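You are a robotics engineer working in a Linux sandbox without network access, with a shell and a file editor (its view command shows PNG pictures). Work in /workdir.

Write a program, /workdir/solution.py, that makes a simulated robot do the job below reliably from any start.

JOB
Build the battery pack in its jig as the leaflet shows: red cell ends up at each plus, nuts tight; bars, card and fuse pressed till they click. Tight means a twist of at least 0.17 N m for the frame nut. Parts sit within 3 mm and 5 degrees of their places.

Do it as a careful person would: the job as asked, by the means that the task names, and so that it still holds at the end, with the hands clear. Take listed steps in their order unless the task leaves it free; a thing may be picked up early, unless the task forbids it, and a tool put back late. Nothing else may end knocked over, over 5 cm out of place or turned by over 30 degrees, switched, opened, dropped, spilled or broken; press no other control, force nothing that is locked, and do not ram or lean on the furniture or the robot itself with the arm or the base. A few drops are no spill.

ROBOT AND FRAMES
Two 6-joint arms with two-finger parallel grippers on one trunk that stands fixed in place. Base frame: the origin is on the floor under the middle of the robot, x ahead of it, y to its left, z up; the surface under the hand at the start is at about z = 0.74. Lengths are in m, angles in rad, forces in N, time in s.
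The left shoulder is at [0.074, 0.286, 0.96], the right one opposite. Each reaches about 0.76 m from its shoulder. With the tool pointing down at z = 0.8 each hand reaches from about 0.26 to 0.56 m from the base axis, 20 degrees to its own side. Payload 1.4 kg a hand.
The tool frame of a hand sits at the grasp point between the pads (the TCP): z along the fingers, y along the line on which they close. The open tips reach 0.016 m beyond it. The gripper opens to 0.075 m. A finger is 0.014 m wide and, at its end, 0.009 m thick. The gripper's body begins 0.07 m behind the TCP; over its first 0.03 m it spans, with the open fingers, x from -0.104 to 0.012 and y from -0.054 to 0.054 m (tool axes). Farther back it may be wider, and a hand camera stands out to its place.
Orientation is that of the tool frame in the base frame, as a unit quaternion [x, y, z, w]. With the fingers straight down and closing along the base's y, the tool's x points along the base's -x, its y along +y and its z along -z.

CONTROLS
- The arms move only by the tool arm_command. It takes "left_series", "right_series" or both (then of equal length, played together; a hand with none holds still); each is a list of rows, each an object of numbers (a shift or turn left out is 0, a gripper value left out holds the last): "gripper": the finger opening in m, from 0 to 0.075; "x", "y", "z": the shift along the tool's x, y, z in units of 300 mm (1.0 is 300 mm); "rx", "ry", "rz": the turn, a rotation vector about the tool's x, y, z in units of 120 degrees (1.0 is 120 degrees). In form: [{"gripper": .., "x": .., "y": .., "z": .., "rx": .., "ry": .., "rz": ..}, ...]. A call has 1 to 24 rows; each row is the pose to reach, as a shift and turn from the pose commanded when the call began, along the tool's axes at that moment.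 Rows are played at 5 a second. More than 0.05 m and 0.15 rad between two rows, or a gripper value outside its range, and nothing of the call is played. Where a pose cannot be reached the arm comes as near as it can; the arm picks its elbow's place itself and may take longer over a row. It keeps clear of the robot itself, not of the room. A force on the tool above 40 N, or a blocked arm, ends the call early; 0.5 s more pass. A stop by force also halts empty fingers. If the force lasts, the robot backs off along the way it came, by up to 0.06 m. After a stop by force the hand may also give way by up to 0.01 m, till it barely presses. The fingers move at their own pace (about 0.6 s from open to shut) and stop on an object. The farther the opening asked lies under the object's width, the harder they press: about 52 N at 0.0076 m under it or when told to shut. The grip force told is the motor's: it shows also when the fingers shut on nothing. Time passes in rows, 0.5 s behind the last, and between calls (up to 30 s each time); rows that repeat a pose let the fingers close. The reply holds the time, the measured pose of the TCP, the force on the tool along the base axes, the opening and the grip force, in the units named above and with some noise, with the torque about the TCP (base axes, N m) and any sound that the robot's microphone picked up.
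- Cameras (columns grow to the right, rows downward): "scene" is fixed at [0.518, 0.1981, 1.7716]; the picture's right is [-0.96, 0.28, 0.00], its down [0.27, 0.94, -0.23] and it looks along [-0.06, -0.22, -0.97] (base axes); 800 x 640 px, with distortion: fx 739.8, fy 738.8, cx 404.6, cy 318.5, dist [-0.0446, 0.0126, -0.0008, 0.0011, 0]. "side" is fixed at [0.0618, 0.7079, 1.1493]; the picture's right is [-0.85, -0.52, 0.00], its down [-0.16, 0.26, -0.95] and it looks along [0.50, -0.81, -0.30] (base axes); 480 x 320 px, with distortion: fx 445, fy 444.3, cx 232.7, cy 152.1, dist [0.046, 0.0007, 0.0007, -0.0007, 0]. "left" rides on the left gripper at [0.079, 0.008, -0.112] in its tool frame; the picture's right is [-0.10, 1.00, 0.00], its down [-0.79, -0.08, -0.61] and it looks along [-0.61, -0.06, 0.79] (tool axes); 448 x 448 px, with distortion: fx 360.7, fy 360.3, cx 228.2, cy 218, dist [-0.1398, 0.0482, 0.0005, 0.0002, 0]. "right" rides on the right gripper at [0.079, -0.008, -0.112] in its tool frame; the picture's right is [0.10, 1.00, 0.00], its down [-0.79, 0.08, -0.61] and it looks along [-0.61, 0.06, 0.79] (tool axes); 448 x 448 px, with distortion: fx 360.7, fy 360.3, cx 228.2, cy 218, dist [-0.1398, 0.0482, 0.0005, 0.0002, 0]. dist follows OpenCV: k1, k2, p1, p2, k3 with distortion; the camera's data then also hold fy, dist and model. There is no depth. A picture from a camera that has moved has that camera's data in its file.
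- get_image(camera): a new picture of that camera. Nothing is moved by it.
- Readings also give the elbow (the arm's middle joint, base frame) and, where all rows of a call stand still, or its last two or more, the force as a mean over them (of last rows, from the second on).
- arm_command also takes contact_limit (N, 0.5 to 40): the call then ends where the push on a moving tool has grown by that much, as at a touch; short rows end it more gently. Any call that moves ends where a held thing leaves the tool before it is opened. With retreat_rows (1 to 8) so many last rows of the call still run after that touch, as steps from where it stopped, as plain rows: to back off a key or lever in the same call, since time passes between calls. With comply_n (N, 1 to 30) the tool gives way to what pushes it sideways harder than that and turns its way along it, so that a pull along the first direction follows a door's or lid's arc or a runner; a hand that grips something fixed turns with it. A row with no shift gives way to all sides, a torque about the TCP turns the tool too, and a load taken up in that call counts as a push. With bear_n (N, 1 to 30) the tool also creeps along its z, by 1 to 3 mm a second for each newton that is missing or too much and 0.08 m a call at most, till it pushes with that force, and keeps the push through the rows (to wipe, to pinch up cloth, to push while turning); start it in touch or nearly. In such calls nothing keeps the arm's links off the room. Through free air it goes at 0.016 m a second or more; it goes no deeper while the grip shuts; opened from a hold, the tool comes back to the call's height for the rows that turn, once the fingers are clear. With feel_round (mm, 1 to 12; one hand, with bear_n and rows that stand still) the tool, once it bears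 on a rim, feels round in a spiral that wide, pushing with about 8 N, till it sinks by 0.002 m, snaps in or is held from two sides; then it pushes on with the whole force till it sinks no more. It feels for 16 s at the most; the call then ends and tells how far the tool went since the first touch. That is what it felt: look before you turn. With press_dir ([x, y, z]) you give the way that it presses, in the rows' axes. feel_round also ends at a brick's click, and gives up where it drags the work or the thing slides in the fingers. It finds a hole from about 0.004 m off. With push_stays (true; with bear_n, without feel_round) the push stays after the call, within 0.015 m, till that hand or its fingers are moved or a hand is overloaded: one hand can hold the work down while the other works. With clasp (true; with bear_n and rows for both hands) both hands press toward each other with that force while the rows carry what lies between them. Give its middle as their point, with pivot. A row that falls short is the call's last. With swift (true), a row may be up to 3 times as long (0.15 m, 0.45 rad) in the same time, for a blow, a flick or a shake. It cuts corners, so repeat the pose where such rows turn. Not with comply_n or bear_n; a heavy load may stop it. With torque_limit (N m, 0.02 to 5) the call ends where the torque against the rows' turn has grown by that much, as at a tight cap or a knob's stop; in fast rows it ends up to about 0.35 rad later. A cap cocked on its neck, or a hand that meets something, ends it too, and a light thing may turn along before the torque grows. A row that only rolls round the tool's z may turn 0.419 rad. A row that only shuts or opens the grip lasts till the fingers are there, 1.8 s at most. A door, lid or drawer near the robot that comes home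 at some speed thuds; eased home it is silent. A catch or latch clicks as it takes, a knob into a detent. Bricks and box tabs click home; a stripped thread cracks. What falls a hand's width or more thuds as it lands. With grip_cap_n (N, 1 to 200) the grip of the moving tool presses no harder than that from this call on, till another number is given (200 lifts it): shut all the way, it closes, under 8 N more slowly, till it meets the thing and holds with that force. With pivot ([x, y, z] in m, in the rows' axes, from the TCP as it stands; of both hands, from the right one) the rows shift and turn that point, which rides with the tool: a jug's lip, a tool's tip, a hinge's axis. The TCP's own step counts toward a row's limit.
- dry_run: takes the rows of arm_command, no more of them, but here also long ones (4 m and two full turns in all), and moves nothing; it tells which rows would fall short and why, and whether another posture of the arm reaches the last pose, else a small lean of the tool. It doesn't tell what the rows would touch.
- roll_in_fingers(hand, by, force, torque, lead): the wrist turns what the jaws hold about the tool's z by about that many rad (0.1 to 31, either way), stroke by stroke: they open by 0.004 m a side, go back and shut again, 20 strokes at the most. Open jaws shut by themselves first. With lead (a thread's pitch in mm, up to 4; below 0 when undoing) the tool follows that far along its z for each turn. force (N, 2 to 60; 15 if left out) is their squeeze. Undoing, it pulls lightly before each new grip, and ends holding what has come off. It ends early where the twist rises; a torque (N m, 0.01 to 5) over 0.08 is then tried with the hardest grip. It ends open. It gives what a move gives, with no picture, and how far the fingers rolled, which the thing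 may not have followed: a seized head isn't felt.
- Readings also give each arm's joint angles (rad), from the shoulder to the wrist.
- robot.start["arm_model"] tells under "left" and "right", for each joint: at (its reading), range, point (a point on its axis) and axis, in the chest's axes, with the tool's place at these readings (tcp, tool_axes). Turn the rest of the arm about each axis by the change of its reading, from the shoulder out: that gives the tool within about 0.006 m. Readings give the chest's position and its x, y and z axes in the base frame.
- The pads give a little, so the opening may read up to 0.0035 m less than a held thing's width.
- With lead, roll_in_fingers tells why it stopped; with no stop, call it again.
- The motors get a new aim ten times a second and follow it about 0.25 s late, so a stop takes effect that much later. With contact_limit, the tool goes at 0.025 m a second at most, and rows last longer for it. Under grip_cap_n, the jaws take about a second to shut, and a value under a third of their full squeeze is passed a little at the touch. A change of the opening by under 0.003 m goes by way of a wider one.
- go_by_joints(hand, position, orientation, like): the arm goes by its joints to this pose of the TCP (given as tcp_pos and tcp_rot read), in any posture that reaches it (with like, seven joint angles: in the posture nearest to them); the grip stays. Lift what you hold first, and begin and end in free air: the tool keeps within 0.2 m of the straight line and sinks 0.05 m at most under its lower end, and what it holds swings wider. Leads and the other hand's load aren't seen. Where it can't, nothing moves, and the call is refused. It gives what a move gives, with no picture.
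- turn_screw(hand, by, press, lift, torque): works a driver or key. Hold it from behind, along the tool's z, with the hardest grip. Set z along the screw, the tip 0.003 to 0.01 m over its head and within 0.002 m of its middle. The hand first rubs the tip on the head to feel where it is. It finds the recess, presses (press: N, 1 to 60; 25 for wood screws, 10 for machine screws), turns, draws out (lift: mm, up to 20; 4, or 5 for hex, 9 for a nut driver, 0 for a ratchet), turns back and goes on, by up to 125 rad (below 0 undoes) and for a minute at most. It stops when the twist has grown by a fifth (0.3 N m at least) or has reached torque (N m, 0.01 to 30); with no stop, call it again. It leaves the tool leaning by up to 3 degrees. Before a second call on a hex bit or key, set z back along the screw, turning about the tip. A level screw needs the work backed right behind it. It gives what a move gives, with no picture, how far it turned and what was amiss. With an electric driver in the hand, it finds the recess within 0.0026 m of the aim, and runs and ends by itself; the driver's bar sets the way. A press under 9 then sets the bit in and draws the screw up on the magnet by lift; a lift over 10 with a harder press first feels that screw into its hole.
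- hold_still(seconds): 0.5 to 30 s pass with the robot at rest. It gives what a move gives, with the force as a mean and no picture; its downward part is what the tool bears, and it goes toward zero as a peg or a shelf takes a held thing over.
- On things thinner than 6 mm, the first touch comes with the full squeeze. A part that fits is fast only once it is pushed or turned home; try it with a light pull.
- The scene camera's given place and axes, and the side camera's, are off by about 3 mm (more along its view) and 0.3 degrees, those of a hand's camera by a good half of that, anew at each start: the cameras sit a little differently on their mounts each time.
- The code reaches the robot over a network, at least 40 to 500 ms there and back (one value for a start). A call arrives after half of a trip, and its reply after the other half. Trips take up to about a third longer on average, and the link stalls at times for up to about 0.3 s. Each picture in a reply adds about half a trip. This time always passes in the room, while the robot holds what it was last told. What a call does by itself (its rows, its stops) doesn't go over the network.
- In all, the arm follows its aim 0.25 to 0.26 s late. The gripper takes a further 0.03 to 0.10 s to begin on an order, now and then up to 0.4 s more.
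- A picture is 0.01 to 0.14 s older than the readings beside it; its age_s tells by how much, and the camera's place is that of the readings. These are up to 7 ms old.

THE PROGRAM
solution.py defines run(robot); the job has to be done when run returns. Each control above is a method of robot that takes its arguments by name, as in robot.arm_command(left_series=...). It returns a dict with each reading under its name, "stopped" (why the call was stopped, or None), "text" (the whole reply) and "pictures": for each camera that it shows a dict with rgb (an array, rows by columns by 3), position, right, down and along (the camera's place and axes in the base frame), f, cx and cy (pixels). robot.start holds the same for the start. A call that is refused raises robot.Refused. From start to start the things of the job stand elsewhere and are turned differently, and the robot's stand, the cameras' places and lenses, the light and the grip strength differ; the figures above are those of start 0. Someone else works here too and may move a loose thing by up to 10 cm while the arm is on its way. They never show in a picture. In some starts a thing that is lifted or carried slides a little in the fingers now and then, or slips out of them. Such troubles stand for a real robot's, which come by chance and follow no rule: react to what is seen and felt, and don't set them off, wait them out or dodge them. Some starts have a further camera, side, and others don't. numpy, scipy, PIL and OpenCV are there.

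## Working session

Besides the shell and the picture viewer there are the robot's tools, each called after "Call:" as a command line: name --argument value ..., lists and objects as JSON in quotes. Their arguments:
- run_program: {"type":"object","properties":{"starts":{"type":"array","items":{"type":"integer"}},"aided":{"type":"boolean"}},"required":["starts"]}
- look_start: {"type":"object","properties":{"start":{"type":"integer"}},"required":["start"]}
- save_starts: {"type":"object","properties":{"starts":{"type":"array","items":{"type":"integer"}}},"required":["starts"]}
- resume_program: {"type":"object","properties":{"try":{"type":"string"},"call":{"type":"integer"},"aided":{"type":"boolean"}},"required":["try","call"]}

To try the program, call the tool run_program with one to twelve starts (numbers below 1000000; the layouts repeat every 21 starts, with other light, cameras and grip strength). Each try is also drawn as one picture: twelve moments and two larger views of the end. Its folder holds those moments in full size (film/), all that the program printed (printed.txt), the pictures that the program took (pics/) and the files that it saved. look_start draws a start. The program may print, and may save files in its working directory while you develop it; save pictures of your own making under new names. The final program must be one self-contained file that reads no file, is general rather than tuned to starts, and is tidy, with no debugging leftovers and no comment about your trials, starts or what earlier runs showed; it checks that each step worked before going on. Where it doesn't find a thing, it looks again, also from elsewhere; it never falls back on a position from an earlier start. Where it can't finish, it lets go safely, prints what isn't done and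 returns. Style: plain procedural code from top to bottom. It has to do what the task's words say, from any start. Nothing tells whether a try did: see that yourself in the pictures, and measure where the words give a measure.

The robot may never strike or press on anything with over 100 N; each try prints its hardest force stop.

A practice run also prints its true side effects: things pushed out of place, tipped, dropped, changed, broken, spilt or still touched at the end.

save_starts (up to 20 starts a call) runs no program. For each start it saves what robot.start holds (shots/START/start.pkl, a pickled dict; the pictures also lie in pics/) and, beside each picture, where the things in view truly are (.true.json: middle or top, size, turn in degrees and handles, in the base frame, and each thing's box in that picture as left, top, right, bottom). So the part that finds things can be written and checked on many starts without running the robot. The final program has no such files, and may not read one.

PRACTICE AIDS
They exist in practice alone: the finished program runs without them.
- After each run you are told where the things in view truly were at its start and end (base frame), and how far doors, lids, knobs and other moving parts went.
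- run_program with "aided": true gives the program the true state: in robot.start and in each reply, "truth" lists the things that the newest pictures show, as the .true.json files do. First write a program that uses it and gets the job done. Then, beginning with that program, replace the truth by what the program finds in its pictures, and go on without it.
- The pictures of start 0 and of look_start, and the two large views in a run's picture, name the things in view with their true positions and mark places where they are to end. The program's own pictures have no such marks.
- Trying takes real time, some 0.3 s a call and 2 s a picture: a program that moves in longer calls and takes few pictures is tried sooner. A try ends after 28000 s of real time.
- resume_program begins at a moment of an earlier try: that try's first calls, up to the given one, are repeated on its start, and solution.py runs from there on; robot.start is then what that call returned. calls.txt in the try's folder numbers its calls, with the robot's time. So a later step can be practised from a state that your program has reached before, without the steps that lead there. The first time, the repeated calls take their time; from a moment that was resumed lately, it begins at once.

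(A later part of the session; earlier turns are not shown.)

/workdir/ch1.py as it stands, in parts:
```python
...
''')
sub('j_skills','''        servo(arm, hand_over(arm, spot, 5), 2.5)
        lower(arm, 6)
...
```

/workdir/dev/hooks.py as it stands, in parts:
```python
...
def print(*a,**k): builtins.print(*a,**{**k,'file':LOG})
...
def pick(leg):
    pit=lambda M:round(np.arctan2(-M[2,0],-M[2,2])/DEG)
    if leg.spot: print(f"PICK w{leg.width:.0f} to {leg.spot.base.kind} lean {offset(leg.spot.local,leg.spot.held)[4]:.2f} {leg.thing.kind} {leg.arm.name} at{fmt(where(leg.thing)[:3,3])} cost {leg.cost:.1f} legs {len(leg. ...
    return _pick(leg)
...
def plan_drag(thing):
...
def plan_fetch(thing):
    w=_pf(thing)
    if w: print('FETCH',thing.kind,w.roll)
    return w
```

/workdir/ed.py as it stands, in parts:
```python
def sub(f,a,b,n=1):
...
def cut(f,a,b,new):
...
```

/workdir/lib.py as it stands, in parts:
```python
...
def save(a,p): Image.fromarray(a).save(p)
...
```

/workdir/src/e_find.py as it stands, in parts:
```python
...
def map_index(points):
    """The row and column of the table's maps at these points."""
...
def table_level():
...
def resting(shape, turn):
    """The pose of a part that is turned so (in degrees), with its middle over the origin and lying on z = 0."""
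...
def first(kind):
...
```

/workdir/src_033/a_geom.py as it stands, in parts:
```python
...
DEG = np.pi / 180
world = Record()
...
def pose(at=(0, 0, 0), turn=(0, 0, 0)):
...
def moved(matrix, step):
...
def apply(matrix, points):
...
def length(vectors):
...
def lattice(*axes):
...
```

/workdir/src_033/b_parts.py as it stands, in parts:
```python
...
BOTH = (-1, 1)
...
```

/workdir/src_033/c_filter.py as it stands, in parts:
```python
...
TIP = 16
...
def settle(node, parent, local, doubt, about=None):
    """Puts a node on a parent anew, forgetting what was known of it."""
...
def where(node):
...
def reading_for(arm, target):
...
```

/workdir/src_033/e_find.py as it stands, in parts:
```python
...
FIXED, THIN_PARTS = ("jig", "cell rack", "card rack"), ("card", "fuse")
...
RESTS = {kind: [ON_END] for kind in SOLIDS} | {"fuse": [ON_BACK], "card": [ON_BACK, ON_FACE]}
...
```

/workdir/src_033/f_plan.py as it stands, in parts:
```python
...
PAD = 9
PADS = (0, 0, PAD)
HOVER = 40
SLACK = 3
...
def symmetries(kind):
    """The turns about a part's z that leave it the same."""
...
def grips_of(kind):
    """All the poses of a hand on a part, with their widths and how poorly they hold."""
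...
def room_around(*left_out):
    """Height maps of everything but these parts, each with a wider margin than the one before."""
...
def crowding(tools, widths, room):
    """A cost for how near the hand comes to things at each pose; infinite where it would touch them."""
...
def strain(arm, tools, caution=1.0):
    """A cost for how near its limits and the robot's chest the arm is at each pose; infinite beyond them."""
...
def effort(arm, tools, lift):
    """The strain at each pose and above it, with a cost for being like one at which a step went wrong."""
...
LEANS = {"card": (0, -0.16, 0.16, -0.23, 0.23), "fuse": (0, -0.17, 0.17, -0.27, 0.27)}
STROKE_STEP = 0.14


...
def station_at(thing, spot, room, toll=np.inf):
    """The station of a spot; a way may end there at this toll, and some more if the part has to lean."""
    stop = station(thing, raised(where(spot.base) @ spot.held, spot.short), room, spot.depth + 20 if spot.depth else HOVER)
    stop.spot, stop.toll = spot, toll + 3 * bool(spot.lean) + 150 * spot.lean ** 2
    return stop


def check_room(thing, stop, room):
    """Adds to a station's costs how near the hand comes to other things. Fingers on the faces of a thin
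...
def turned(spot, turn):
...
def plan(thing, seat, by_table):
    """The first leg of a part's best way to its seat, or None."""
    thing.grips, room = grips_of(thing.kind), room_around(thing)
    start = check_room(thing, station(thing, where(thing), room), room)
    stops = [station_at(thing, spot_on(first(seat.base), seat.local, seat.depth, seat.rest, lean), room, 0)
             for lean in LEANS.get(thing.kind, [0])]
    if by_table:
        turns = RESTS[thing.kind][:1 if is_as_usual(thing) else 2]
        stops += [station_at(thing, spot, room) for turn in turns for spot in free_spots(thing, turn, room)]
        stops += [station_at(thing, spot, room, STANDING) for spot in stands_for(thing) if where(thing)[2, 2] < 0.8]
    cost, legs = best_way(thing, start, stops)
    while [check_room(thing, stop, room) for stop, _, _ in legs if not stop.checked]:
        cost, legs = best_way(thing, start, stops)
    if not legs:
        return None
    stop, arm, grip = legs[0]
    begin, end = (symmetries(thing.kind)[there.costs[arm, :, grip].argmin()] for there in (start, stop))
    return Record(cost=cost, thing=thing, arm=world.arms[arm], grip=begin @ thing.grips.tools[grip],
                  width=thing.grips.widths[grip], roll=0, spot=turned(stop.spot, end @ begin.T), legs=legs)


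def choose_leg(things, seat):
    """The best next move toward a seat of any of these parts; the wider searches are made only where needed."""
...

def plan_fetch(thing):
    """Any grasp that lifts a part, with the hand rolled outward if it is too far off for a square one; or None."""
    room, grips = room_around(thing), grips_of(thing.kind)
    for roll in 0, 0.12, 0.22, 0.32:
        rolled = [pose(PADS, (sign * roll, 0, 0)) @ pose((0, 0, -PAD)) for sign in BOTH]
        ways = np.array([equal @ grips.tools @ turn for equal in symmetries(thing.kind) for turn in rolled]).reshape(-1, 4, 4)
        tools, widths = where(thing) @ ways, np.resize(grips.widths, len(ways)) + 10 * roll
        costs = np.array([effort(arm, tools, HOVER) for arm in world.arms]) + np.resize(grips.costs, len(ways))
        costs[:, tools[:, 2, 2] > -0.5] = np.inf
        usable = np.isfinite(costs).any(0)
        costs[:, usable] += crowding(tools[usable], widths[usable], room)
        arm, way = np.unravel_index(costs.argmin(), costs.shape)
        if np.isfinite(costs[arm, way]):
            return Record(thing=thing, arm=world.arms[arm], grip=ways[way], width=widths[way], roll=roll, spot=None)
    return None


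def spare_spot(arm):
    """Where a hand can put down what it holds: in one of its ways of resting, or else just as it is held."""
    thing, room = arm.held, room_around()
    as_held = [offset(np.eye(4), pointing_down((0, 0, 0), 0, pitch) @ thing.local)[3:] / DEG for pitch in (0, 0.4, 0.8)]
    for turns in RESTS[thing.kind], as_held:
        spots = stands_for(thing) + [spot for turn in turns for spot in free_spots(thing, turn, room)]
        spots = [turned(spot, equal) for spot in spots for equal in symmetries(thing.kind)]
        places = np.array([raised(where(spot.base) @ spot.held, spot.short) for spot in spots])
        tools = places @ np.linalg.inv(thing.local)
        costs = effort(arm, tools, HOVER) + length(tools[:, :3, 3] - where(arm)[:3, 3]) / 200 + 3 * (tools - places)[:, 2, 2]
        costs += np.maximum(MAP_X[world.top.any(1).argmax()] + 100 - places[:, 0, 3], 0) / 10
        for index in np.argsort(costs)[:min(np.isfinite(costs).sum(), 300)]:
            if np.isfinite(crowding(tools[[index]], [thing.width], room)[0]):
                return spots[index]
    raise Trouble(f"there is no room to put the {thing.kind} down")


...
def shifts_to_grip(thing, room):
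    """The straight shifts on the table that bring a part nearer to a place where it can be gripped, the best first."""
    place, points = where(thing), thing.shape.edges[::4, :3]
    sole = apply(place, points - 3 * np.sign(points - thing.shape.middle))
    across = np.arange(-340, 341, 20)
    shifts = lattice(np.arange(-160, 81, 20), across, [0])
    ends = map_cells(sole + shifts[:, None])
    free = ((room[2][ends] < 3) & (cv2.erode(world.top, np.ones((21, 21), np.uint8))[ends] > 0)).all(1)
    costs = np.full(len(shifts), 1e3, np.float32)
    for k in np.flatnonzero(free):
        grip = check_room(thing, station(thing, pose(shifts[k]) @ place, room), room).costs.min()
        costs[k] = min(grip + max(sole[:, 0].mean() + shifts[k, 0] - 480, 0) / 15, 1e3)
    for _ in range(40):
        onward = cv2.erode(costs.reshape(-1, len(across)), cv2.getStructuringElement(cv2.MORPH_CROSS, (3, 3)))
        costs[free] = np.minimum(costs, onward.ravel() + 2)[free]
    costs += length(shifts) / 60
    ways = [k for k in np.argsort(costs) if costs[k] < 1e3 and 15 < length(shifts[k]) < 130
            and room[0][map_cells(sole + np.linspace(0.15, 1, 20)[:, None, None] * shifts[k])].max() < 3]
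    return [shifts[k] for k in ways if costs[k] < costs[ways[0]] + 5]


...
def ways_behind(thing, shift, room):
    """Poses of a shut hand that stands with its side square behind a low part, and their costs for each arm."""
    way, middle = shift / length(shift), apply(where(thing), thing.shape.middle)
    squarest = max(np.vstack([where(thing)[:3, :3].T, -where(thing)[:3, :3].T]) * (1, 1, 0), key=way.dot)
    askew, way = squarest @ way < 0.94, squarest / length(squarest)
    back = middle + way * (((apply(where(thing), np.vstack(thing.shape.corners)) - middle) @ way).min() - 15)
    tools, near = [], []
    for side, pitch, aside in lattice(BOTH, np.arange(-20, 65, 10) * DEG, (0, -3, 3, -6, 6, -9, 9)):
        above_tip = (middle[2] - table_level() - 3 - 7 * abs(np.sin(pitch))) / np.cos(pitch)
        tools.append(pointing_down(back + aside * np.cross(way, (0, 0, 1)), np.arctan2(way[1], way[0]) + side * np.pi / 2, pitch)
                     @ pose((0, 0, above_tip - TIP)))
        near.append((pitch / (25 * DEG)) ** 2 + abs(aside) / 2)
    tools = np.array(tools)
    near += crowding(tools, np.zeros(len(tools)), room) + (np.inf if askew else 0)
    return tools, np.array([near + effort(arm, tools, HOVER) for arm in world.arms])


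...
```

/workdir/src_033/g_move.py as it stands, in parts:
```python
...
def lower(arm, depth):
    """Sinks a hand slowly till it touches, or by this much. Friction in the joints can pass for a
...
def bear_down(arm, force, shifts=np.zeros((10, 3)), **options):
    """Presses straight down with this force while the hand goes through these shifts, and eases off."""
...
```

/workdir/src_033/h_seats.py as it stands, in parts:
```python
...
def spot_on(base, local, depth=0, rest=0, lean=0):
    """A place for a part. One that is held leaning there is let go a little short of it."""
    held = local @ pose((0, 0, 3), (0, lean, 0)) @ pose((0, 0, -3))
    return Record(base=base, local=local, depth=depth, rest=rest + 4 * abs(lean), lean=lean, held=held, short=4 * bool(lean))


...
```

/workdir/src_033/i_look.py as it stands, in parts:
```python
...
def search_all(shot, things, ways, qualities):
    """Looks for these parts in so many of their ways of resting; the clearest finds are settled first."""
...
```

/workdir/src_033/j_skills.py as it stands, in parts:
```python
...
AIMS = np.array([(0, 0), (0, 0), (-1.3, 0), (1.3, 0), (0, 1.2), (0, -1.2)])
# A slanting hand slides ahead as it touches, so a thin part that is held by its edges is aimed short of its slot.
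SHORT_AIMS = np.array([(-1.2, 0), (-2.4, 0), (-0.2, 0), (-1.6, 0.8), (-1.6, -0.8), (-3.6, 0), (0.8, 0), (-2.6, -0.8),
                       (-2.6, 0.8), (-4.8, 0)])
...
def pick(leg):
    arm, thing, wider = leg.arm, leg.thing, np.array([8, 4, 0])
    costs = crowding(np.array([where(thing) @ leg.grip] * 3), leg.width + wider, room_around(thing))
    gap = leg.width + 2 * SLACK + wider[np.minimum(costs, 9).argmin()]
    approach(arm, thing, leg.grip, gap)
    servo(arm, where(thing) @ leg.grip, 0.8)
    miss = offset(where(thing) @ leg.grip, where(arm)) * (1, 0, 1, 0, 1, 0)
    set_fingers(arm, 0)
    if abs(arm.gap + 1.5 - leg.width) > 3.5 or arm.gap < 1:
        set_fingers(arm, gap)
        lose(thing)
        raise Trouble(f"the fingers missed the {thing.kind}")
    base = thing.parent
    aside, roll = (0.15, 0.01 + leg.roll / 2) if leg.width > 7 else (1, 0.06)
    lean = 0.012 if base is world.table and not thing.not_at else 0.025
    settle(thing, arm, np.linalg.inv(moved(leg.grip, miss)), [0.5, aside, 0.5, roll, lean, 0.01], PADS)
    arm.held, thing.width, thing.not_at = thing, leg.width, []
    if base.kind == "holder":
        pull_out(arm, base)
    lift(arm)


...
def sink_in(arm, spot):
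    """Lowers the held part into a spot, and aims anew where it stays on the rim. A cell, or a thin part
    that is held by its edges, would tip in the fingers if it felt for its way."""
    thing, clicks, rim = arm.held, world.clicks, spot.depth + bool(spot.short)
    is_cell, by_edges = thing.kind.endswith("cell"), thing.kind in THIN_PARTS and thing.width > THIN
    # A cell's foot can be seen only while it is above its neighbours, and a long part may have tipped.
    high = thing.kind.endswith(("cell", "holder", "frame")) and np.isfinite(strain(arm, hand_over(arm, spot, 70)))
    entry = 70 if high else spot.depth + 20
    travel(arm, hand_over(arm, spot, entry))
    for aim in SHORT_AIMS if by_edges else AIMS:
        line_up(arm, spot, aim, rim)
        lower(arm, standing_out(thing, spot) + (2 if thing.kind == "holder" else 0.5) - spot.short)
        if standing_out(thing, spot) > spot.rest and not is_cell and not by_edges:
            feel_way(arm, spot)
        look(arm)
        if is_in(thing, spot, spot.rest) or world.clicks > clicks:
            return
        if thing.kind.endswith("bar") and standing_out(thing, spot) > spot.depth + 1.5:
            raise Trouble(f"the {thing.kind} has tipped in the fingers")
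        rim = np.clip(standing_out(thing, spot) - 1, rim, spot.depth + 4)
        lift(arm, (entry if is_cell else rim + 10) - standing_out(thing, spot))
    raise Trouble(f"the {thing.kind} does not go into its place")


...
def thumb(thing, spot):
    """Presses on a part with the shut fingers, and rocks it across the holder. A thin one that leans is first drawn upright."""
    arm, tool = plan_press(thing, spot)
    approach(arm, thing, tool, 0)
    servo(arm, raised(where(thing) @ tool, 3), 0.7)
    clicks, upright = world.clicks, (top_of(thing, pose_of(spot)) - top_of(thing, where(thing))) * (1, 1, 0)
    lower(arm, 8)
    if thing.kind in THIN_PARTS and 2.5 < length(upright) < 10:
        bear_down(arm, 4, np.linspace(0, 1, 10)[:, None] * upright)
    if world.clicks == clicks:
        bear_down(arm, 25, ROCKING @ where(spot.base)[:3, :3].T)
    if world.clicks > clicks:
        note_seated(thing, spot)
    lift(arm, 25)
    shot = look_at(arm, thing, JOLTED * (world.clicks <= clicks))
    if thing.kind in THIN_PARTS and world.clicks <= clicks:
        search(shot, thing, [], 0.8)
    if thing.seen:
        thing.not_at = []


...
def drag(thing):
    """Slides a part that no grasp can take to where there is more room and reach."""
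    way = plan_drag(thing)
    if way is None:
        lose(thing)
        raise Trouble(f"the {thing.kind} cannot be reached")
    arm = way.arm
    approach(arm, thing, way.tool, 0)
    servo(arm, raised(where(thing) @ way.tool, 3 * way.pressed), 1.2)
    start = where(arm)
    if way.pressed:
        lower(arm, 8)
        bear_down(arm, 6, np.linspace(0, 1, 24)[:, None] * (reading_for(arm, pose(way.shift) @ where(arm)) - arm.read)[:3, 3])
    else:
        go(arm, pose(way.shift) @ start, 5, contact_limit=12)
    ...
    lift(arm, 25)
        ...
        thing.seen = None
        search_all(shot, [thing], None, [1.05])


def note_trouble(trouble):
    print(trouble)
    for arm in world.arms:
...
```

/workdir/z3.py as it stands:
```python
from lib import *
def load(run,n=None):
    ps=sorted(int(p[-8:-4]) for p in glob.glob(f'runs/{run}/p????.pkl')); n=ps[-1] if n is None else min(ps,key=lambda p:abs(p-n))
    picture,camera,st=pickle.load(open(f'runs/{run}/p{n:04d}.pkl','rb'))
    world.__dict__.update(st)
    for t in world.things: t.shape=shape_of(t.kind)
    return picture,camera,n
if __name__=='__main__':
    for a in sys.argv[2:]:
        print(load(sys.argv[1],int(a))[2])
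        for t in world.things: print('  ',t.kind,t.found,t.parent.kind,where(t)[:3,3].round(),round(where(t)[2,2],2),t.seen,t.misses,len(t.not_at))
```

```bash
cd /workdir && cat > e2.py <<'E'
from ed import *
cut('f_plan','def plan_fetch(thing):','def spare_spot(arm):','''def plan_fetch(thing):
    """Any grasp that lifts a part, or None. If the part is too far off for a square one, the hand is
    rolled outward, or it comes askew and turns a small part as it shuts."""
    room, grips, place = room_around(thing), grips_of(thing.kind), where(thing)
    for roll, skew in FETCHES:
        rolled = [pose(PADS, (sign * roll, 0, 0)) @ pose((0, 0, -PAD)) for sign in BOTH]
        holds = np.array([equal @ grips.tools @ turn for equal in symmetries(thing.kind) for turn in rolled]).reshape(-1, 4, 4)
        holds, widths = np.vstack([holds] * (1 + bool(skew))), np.resize(grips.widths, len(holds) * (1 + bool(skew))) + 10 * roll
        tools = place @ holds
        for half, sign in zip(np.array_split(tools, 2), BOTH):
            pads = half[:, :3, 3] + PAD * half[:, :3, 2]
            half[:, :3, :3] = pose(turn=(0, 0, sign * skew))[:3, :3] @ half[:, :3, :3]
            half[:, :3, 3] = pads - PAD * half[:, :3, 2]
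        openings = widths + 62 * skew
        costs = np.array([effort(arm, tools, HOVER) for arm in world.arms]) + np.resize(grips.costs, len(holds))
        costs[:, (tools[:, 2, 2] > -0.5) | (openings > 68) | (skew * thing.shape.radius > 30)] = np.inf
        usable = np.isfinite(costs).any(0)
        costs[:, usable] += crowding(tools[usable], openings[usable], room)
        arm, way = np.unravel_index(costs.argmin(), costs.shape)
        if np.isfinite(costs[arm, way]):
            return Record(thing=thing, arm=world.arms[arm], grip=np.linalg.inv(place) @ tools[way], hold=holds[way],
                          width=widths[way], opening=openings[way], doubt=roll / 2 + skew / 8, spot=None)
    return None


''')
sub('f_plan','STROKE_STEP = 0.14\n','''# How far a hand is rolled and how far askew it comes, try by try, to fetch a part.
FETCHES = ((0, 0), (0.12, 0), (0, 0.3), (0.12, 0.3), (0, 0.6), (0.12, 0.6), (0.22, 0), (0.22, 0.6), (0.32, 0))
STROKE_STEP = 0.14
''')
E
python e2.py; cat ed.py; cat > y6.py <<'E'
from z3 import *
import lib
pit=lambda M:round(np.arctan2(-M[2,0],-M[2,2])/DEG)
yaw=lambda M:round(np.arctan2(M[0,1],M[1,1])/-DEG)
run,n,kind=sys.argv[1],int(sys.argv[2]),sys.argv[3]
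load(run,n); t=first(kind); print(where(t)[:3,3],where(t)[:3,1])
F=lib.FETCHES
for f in F:
    lib.FETCHES=[f]; t0=time.time(); w=plan_fetch(t)
    if w: M=where(t)@w.grip; print(f,w.arm.name,pit(M),yaw(M),apply(w.hold,PADS),w.opening,strain(w.arm,M),M[:3,2],round(time.time()-t0,1))
    else: print(f,None)
r=room_around(t)[0]; im=cv2.applyColorMap(np.uint8(np.clip(r*2.5,0,255)),cv2.COLORMAP_JET)[...,::-1].copy()
for c in t.shape.corners: cv2.polylines(im,[cv2.convexHull(np.int32(map_index(apply(where(t),c))[:,::-1]))],True,(255,255,255),1)
save(cv2.resize(im[::-1,::-1],None,fx=1.6,fy=1.6),'v/a.png')
E
OMP_NUM_THREADS=1 python y6.py 033_start311 604 'yellow bar'
```

```text
def sub(f,a,b,n=1):
    f='/workdir/src/'+f+'.py' if '/' not in f else f
    s=open(f).read(); assert a in s,(f,a); open(f,'w').write(s.replace(a,b,n))
def cut(f,a,b,new):
    f='/workdir/src/'+f+'.py' if '/' not in f else f
    s=open(f).read(); i=s.index(a); j=s.index(b,i+1) if b else len(s); open(f,'w').write(s[:i]+new+s[j:])
[ 569.53 -249.47  738.68] [-0.01  1.   -0.  ]
(0, 0) None
(0.12, 0) None
(0, 0.3) None
(0.12, 0.3) None
(0, 0.6) None
(0.12, 0.6) None
(0.22, 0) None
(0.22, 0.6) None
(0.32, 0) None
```

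View /workdir/v/a.png

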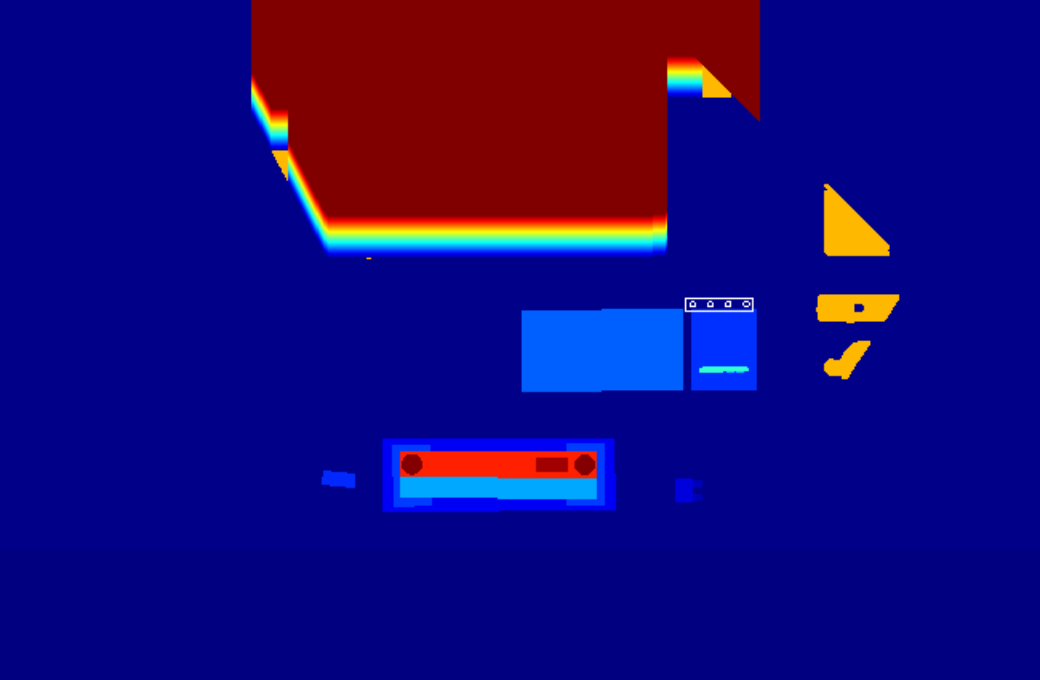

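```bash
cd /workdir && python z3.py 033_start311 12 40 100 200 300 400 500 604 | grep -E "^[0-9]|yellow|card rack"; grep -n "yellow" runs/033_start311/log.txt | head -20 | cut -c1-200; cat sc.py; B=033 python sc.py 311:3 311:604
```

```text
12
   card rack True node [ 512. -257.  736.] 1.0 None 0 0
   yellow bar True node [ 569. -250.  736.] 1.0 None 0 0
   card True card rack [ 485. -257.  739.] 1.0 None 0 0
45
   card rack True node [ 512. -257.  738.] 1.0 None 0 0
   yellow bar True node [ 570. -250.  738.] 1.0 None 0 0
   card True card rack [ 486. -257.  741.] 1.0 None 0 0
101
   card rack True node [ 512. -257.  738.] 1.0 None 0 0
   yellow bar True node [ 570. -250.  738.] 1.0 None 0 0
   card True card rack [ 486. -257.  740.] 1.0 None 0 0
203
   card rack True node [ 511. -257.  738.] 1.0 None 0 0
   yellow bar True node [ 570. -250.  738.] 1.0 None 0 0
   card True card rack [ 486. -257.  741.] 1.0 None 0 0
302
   card rack True node [ 511. -257.  738.] 1.0 True 0 0
   yellow bar True node [ 570. -250.  738.] 1.0 True 0 0
   card True card rack [ 486. -257.  741.] 1.0 None 0 0
401
   card rack True node [ 511. -257.  739.] 1.0 None 0 0
   yellow bar True node [ 570. -250.  739.] 1.0 None 0 0
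   card True card rack [ 486. -257.  741.] 1.0 None 0 0
500
   card rack True node [ 511. -257.  739.] 1.0 None 0 0
   yellow bar True node [ 570. -249.  739.] 1.0 None 0 0
   card True card rack [ 486. -257.  741.] 1.0 None 0 0
604
   card rack True node [ 511. -257.  739.] 1.0 None 0 0
   yellow bar True node [ 570. -249.  739.] 1.0 None 0 0
   card True card rack [ 486. -257.  741.] 1.0 None 0 0
714:DRAG False yellow bar right [569.5 -249.5 738.7] shift [21.3 127.9 0.0] z [ 0.5   0.   -0.87] x [-0.87 -0.   -0.5 ]
726:  616 look r hand [0.5 0.2 1.5 0.0 0.0 -0.0] yellow bar!! 0.40/0.36
727:   search yellow bar 1.05 None [(np.float64(1.04), '[586.2 -157.4 746.6]', np.float64(0.0)), (np.float64(1.0), '[576.0 -172.0 738.7]', np.float64(1.0))]
728:FETCH yellow bar 0.12
731:  620 look r hand [-1.9 0.9 0.8 -0.2 -0.0 -0.1] yellow bar 0.60/0.60[-19.1 -0.6 0.1 -0.1 0.0 6.5]
732:TROUBLE the yellow bar is not where it was
735:DRAG False yellow bar right [571.0 -126.2 738.8] shift [0.0 128.0 0.0] z [ 0.5   0.06 -0.87] x [-0.86 -0.1  -0.5 ]
750:   search yellow bar 1.05 None []
751:PICK w16 to holder lean 0.00 yellow bar left at[570.5 -2.4 738.8] cost 8.2 legs 1 pitch 50/50 pad[0.0 28.0 17.5]
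755:  641 look l hand [-1.8 -0.4 1.5 0.2 -0.1 0.1] yellow bar!! 0.38/0.36
756:LOSE yellow bar [570.5 -2.4 738.8]
757:TROUBLE the yellow bar is not where it was
761:   search yellow bar 1.25 True [(np.float64(1.34), '[570.0 -46.0 738.7]', np.float64(1.0)), (np.float64(1.31), '[570.4 -46.3 742.5]', np.float64(1.0))]
762:DRAG False yellow bar right [569.8 -45.3 738.7] shift [0.0 88.0 0.0] z [ 0.5   0.01 -0.87] x [-0.87 -0.01 -0.5 ]
764:  648 look r hand [-0.6 -0.5 -0.8 0.1 0.1 0.1] yellow bar 0.80/0.65[-2.3 0.2 -0.0 0.0 -0.0 -0.6]
765:   search yellow bar 1.05 True [(np.float64(0.97), '[582.2 -44.6 746.6]', np.float64(0.0)), (np.float64(0.78), '[582.2 -44.6 750.6]', np.float64(0.0))]
776:   search yellow bar 1.05 True [(np.float64(1.05), '[581.3 31.6 740.9]', np.float64(0.8)), (np.float64(1.02), '[581.3 45.6 740.9]', np.float64(0.8))]
777:FETCH yellow bar 0.32
781:  663 look l hand [-1.0 -0.6 0.1 0.3 0.0 -0.2] yellow bar 0.57/0.41[-2.9 -1.1 2.5 0.6 0.0 0.8]
782:   search yellow bar 1.05 True [(np.float64(1.05), '[572.0 30.0 738.7]', np.float64(1.0)), (np.float64(1.01), '[570.0 4.0 738.7]', np.float64(1.0))]
# scene crops: sc.py run:n[:x,y,size] ...
from sh import *
ims=[]
for a in sys.argv[1:]:
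    run,n,*rest=a.split(':'); run=run if '_' in run else f'{os.environ.get("B","029")}_start{run}'
    if n=='last':
        for f in sorted(glob.glob(f'/workdir/runs/{run}/p*.pkl'))[::-1]:
            pic,cam=load(run,int(f[-8:-4]))
            if cam.parent is None: n=int(f[-8:-4]); break
    shot=relook(run,int(n)); x,y,size=map(int,rest[0].split(',')) if rest else (*where(first('jig'))[:2,3]+(40,-30),280)
    s=max(2,round(520/size)); p=np.clip(pixels_of(shot,np.array([[x,y,760.]]))[0],size/2,np.array(shot.rgb.shape[1::-1])-size/2); x,y=np.int32((p-size/2)*s)
    raw=cv2.resize(np.uint8(shot.rgb),None,fx=s,fy=s,interpolation=cv2.INTER_CUBIC); ov=draw(shot,s)
    im=np.vstack([i[y:y+size*s,x:x+size*s] for i in (raw,ov)]).copy(); cv2.putText(im,f'{run} {n}',(5,25),0,.8,(255,255,0),2); ims.append(im)
save(grid(ims,3),'/workdir/v/a.png')
```

```bash
cd /workdir && sed -n 18,42p src/b_parts.py; cat sh2.py; OMP_NUM_THREADS=1 python sh2.py 033_start311 'yellow bar' 260 606 616 620 636 658 663
```

```text
    return level - 0.1, level + 0.1


def screws(x, y, level):
    return [rod(a * x, b * y, 2.6, skin(level + 0.6)) for a in BOTH for b in BOTH]


def bar(pegs, colour):
    half = 11.2 * pegs - 2.55
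    return [box(7.9, half, (5.85, 16.4), colour), box(7.9, half, (3.85, 5.85)),
            *[rod(0, y, 3.3, (0, 3.85)) for y in evenly(-11.2 * pegs, 11.2 * pegs, 22.4)]]


def cell(band, *top):
    return [rod(0, 0, 9, (0, 64.8), "green"), rod(0, 0, 9.05, band, "red"), *top]


BOTH = (-1, 1)
ROW = 13
POCKETS = [78.4 - 22.4 * i for i in range(8)]
POSTS = (108, -108)
RACK_HOLES = [(a * 27.8, y) for a in BOTH for y in (-75, -25, 25, 75)]
STRIPES = (((47, 88), "red"), (43, "yellow"), ((-88, -47), "blue"))
SOLIDS = {
    "jig": [box(44.7, 144.6, (0, 11), "wood"), *screws(39.5, 139.3, 11)]
# crops round a part: sh2.py run kind size n...
from sh import *
ims=[]; size=int(sys.argv[3])
for a in sys.argv[4:]:
    shot=relook(sys.argv[1],int(a)); c=[t for t in world.things if t.kind==sys.argv[2]]; t=min(c,key=lambda t:length(where(t)[:3,3]-where(shot.camera.parent or world.table)[:3,3])); s=max(2,round(440/size))
    p=np.clip(pixels_of(shot,apply(where(t),t.shape.middle)[None])[0],size/2,np.array(shot.rgb.shape[1::-1])-size/2); x,y=np.int32((p-size/2)*s)
    raw=cv2.resize(np.uint8(shot.rgb),None,fx=s,fy=s,interpolation=cv2.INTER_CUBIC); ov=draw(shot,s)
    im=np.vstack([i[y:y+size*s,x:x+size*s] for i in (raw,ov)]).copy(); cv2.putText(im,a,(5,25),0,.8,(255,255,0),2); ims.append(im)
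save(grid(ims,4),'/workdir/v/a.png')
```

View /workdir/v/a.png

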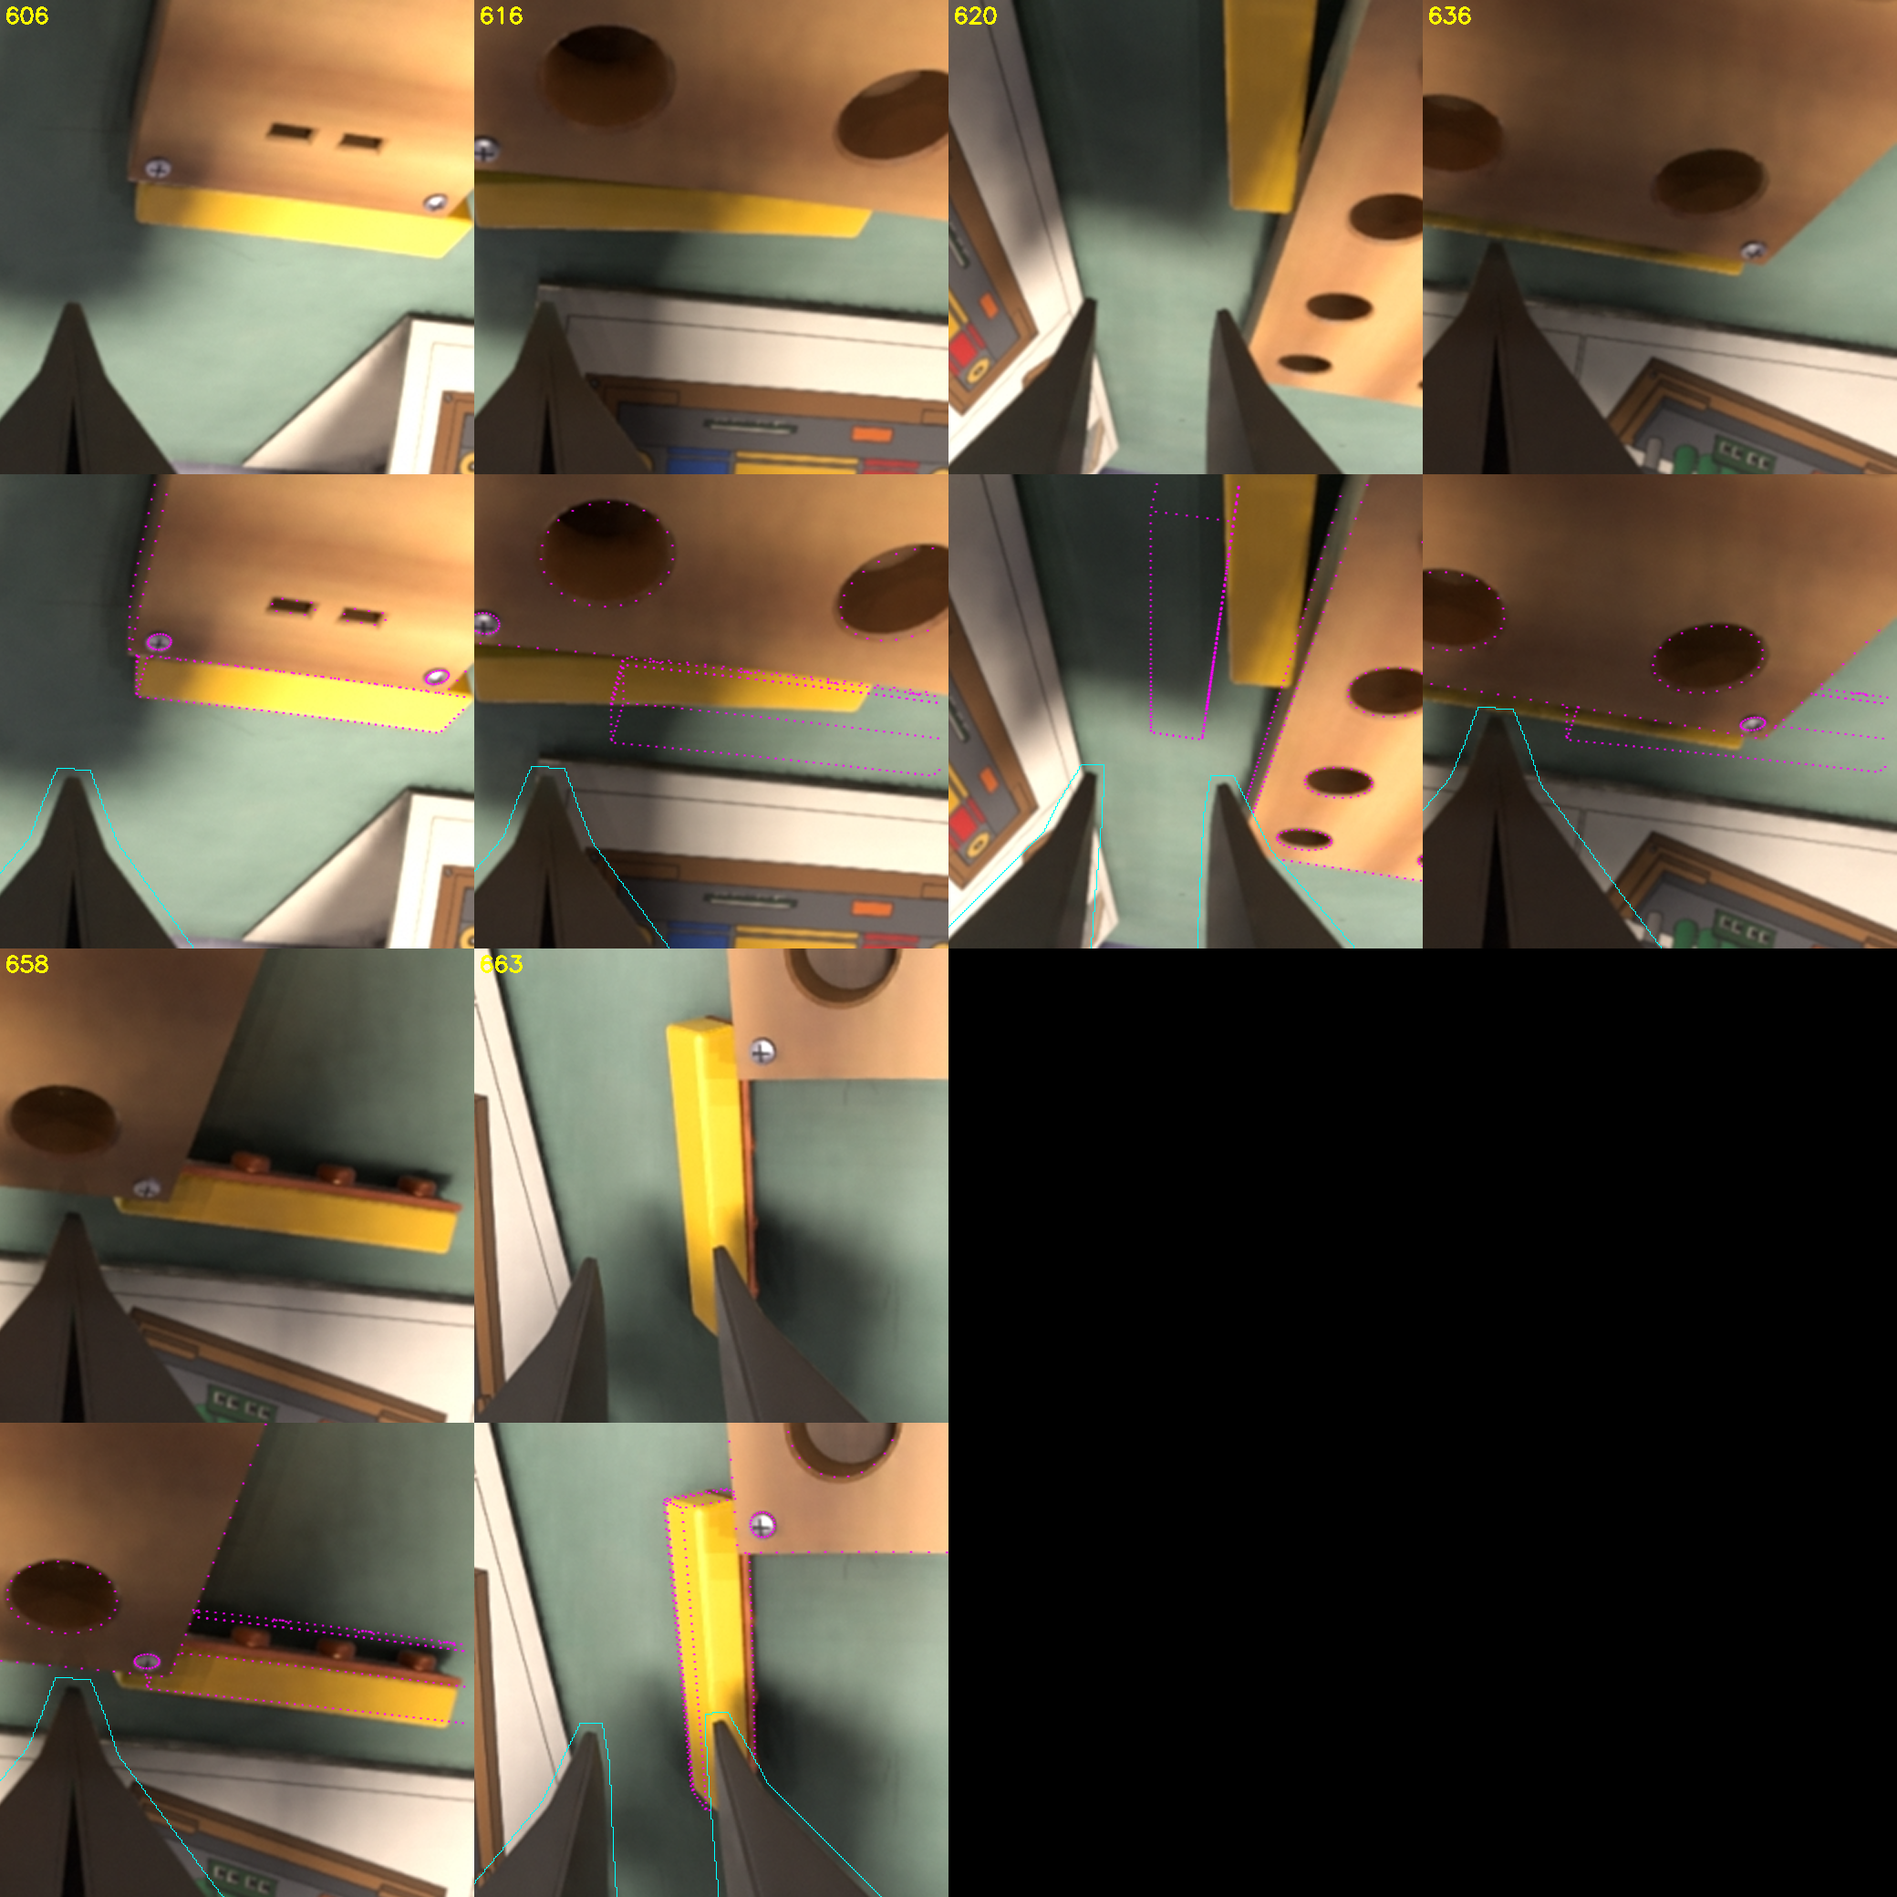

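```bash
cd /workdir && cat > e3.py <<'E'
from ed import *
cut('f_plan','def plan_fetch(thing):','def spare_spot(arm):','''def skewed(tools, angle):
    """Poses of a hand, turned about the plumb line through its pads."""
    pads, spin = tools[:, :3, 3] + PAD * tools[:, :3, 2], pose(turn=(0, 0, angle))
    tools = spin @ tools
    tools[:, :3, 3] += pads - apply(spin, pads)
    return tools


def plan_fetch(thing):
    """Any grasp that lifts a part, or None. If the part is too far off for a square one, the hand is
    rolled outward, or it comes askew and turns a small part as it shuts."""
    room, grips, place = room_around(thing), grips_of(thing.kind), where(thing)
    for roll, skew in FETCHES:
        rolled = [pose(PADS, (sign * roll, 0, 0)) @ pose((0, 0, -PAD)) for sign in BOTH]
        holds = np.array([equal @ grips.tools @ turn for equal in symmetries(thing.kind) for turn in rolled]).reshape(-1, 4, 4)
        tools = np.vstack([skewed(place @ holds, angle) for angle in {-skew, skew}])
        widths = np.resize(grips.widths, len(tools)) + 10 * roll
        openings = widths + 62 * skew
        costs = np.array([effort(arm, tools, HOVER) for arm in world.arms]) + np.resize(grips.costs, len(tools))
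        costs[:, (tools[:, 2, 2] > -0.5) | (openings > 68) | (skew * thing.shape.radius > 30)] = np.inf
        usable = np.isfinite(costs).any(0)
        costs[:, usable] += crowding(tools[usable], openings[usable], room)
        arm, way = np.unravel_index(costs.argmin(), costs.shape)
        if np.isfinite(costs[arm, way]):
            return Record(thing=thing, arm=world.arms[arm], grip=np.linalg.inv(place) @ tools[way], hold=holds[way % len(holds)],
                          width=widths[way], opening=openings[way], roll=roll, skew=skew, spot=None)
    return None


''')
sub('f_plan','''    return Record(cost=cost, thing=thing, arm=world.arms[arm], grip=begin @ thing.grips.tools[grip],
                  width=thing.grips.widths[grip], roll=0, spot=turned(stop.spot, end @ begin.T), legs=legs)''',
'''    hold, width = begin @ thing.grips.tools[grip], thing.grips.widths[grip]
    return Record(cost=cost, thing=thing, arm=world.arms[arm], grip=hold, hold=hold, width=width, opening=width,
                  roll=0, skew=0, spot=turned(stop.spot, end @ begin.T))''')
sub('dev/hooks.py'.join(['/workdir/','']),' legs {len(leg.legs)}','')
sub('/workdir/dev/hooks.py',"thing.kind,w.roll)","thing.kind,w.roll,w.skew)")
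# pick
sub('j_skills','''leg.width + wider, room_around(thing))
    gap = leg.width + 2 * SLACK''','''leg.opening + wider, room_around(thing))
    gap = leg.opening + 2 * SLACK''')
sub('j_skills','''    settle(thing, arm, np.linalg.inv(moved(leg.grip, miss)), [0.5, aside, 0.5, roll, lean, 0.01], PADS)
''','''    doubt = np.array([0.5, aside, 0.5, roll, lean, 0.01]) + leg.skew * np.array([6, 0, 4, 0.1, 0.05, 0.1])
    settle(thing, arm, np.linalg.inv(moved(leg.hold, miss)), doubt, PADS)
''')
# backward slant at a slot
sub('f_plan','''    stop.spot, stop.toll = spot, toll + 3 * bool(spot.lean) + 150 * spot.lean ** 2
''','''    stop.spot, stop.toll = spot, toll + 3 * bool(spot.lean) + 150 * spot.lean ** 2
    if thing.kind == "fuse" and spot.depth:
        # A hand that slants backward gives way too much to push the fuse in.
        stop.costs += 16 * (((stop.place @ symmetries(thing.kind))[:, None] @ thing.grips.tools)[..., 2, 0] > 0.3)
''')
# aims
sub('j_skills','for aim in SHORT_AIMS if by_edges else AIMS:','for aim in SHORT_AIMS if thing.kind in THIN_PARTS else AIMS:')
sub('j_skills','so a thin part that is held by its edges is aimed short of its slot','so a thin part is aimed short of its slot')
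sub('h_seats','rest + 4 * abs(lean)','rest + 6 * abs(lean)')
# pushes along the part's own axes
sub('f_plan','''    shifts = lattice(np.arange(-160, 81, 20), across, [0])
''','''    yaw = np.angle(complex(*place[:2, 1]) ** 4) / 4 * (abs(place[2, 1]) < 0.5)
    shifts = apply(pose(turn=(0, 0, yaw)), lattice(np.arange(-160, 81, 20), across, [0]))
''')
sub('f_plan','askew, way = squarest @ way < 0.94, squarest / length(squarest)','askew, way = squarest @ way < 0.995 * length(squarest), squarest / length(squarest)')
sub('f_plan','''    """The straight shifts on the table that bring a part nearer to a place where it can be gripped, the best first."""''',
'''    """The straight shifts on the table that bring a part nearer to a place where it can be gripped, the best first.
    Some of them run exactly along the part, and some across it."""''')
sub('j_skills','''        lower(arm, 8)
        bear_down(arm, 6, np.linspace(0, 1, 24)[:, None] * (reading_for(arm, pose(way.shift) @ where(arm)) - arm.read)[:3, 3])
''','''        lower(arm, 8)
        # A slanting hand gives way ahead as it presses.
        goal = pose(way.shift - 36 * start[:3, 2] * (1, 1, 0)) @ where(arm)
        bear_down(arm, 6, np.linspace(0, 1, 24)[:, None] * (reading_for(arm, goal) - arm.read)[:3, 3])
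''')
sub('j_skills','''        search_all(shot, [thing], None, [1.05])


def note_trouble''','''        search_all(shot, [thing], None, [1.05])
    thing.found, thing.hunts = bool(thing.seen), 0


def note_trouble''')
E
python e3.py; cat > y7.py <<'E'
from z3 import *
import lib
pit=lambda M:round(np.arctan2(-M[2,0],-M[2,2])/DEG)
yaw=lambda M:round(np.arctan2(M[0,1],M[1,1])/-DEG)
run,n,kind=sys.argv[1],int(sys.argv[2]),sys.argv[3]
for at in sys.argv[4:] or [None]:
  load(run,n); t=first(kind); s=next(s for s in world.seats if s.kind==kind)
  if at: x,y,a=map(float,at.split(',')); t.local=np.linalg.inv(where(world.table))@pose((x,y,table_level()),(0,0,a*DEG))@resting(t.shape,RESTS[kind][0])
  for _ in range(5):
    t0=time.time(); print(where(t)[:3,3],where(t)[:3,1],end=' ')
    p=choose_leg([t],s)
    if p: print('PICK',p.arm.name,p.cost,pit(where(t)@p.grip),p.spot.base.kind); break
    w=plan_fetch(t)
    if w: M=where(t)@w.grip; print('FETCH',w.roll,w.skew,w.arm.name,pit(M),yaw(M),apply(w.hold,PADS),apply(w.grip,PADS),w.opening,strain(w.arm,M),M[:3,2],round(time.time()-t0,1)); break
    w=plan_drag(t)
    if not w: print('none'); break
    M=where(t)@w.tool; print('DRAG',w.pressed,w.arm.name,w.shift,pit(M),yaw(M),apply(w.tool,(0,0,TIP)),round(time.time()-t0,1)); t.local=pose(w.shift*(1-8/length(w.shift)))@t.local
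E
export OMP_NUM_THREADS=1; python y7.py 033_start311 604 'yellow bar' & python y7.py 033_start311 604 'yellow bar' 580,-360,0 600,150,20 600,250,0 610,60,60 > o2.txt; wait; cat o2.txt
```

```text
[ 569.53 -249.47  738.68] [-0.01  1.   -0.  ] DRAG True right [ 20.63 128.     0.  ] 30 10 [ 5.98  1.02 19.91] 6.3
[ 588.89 -129.37  738.68] [-0.01  1.   -0.  ] FETCH 0.12 0 right 35 86 [ 0.  -0.  17.5] [ 0.   0.  17.5] 17.2 1.4701884139252683 [ 0.12  0.57 -0.81] 1.8
[ 580.   -360.    738.67] [0. 1. 0.] FETCH 0.12 0 right -10 91 [ 0.  12.  17.5] [-0.  12.  17.5] 17.2 1.0986978629679658 [ 0.12 -0.17 -0.98] 2.5
[600.   150.   738.67] [-0.34  0.94  0.  ] PICK left 6.898015 40 holder
[600.   250.   738.67] [0. 1. 0.] FETCH 0 0.3 left 50 -73 [ 0.  0. 15.] [-0. -0. 15.] 34.599999999999994 1.3467133580790267 [ 0.23 -0.73 -0.64] 2.6
[610.    60.   738.67] [-0.87  0.5   0.  ] PICK left 2.8975644 40 holder
```

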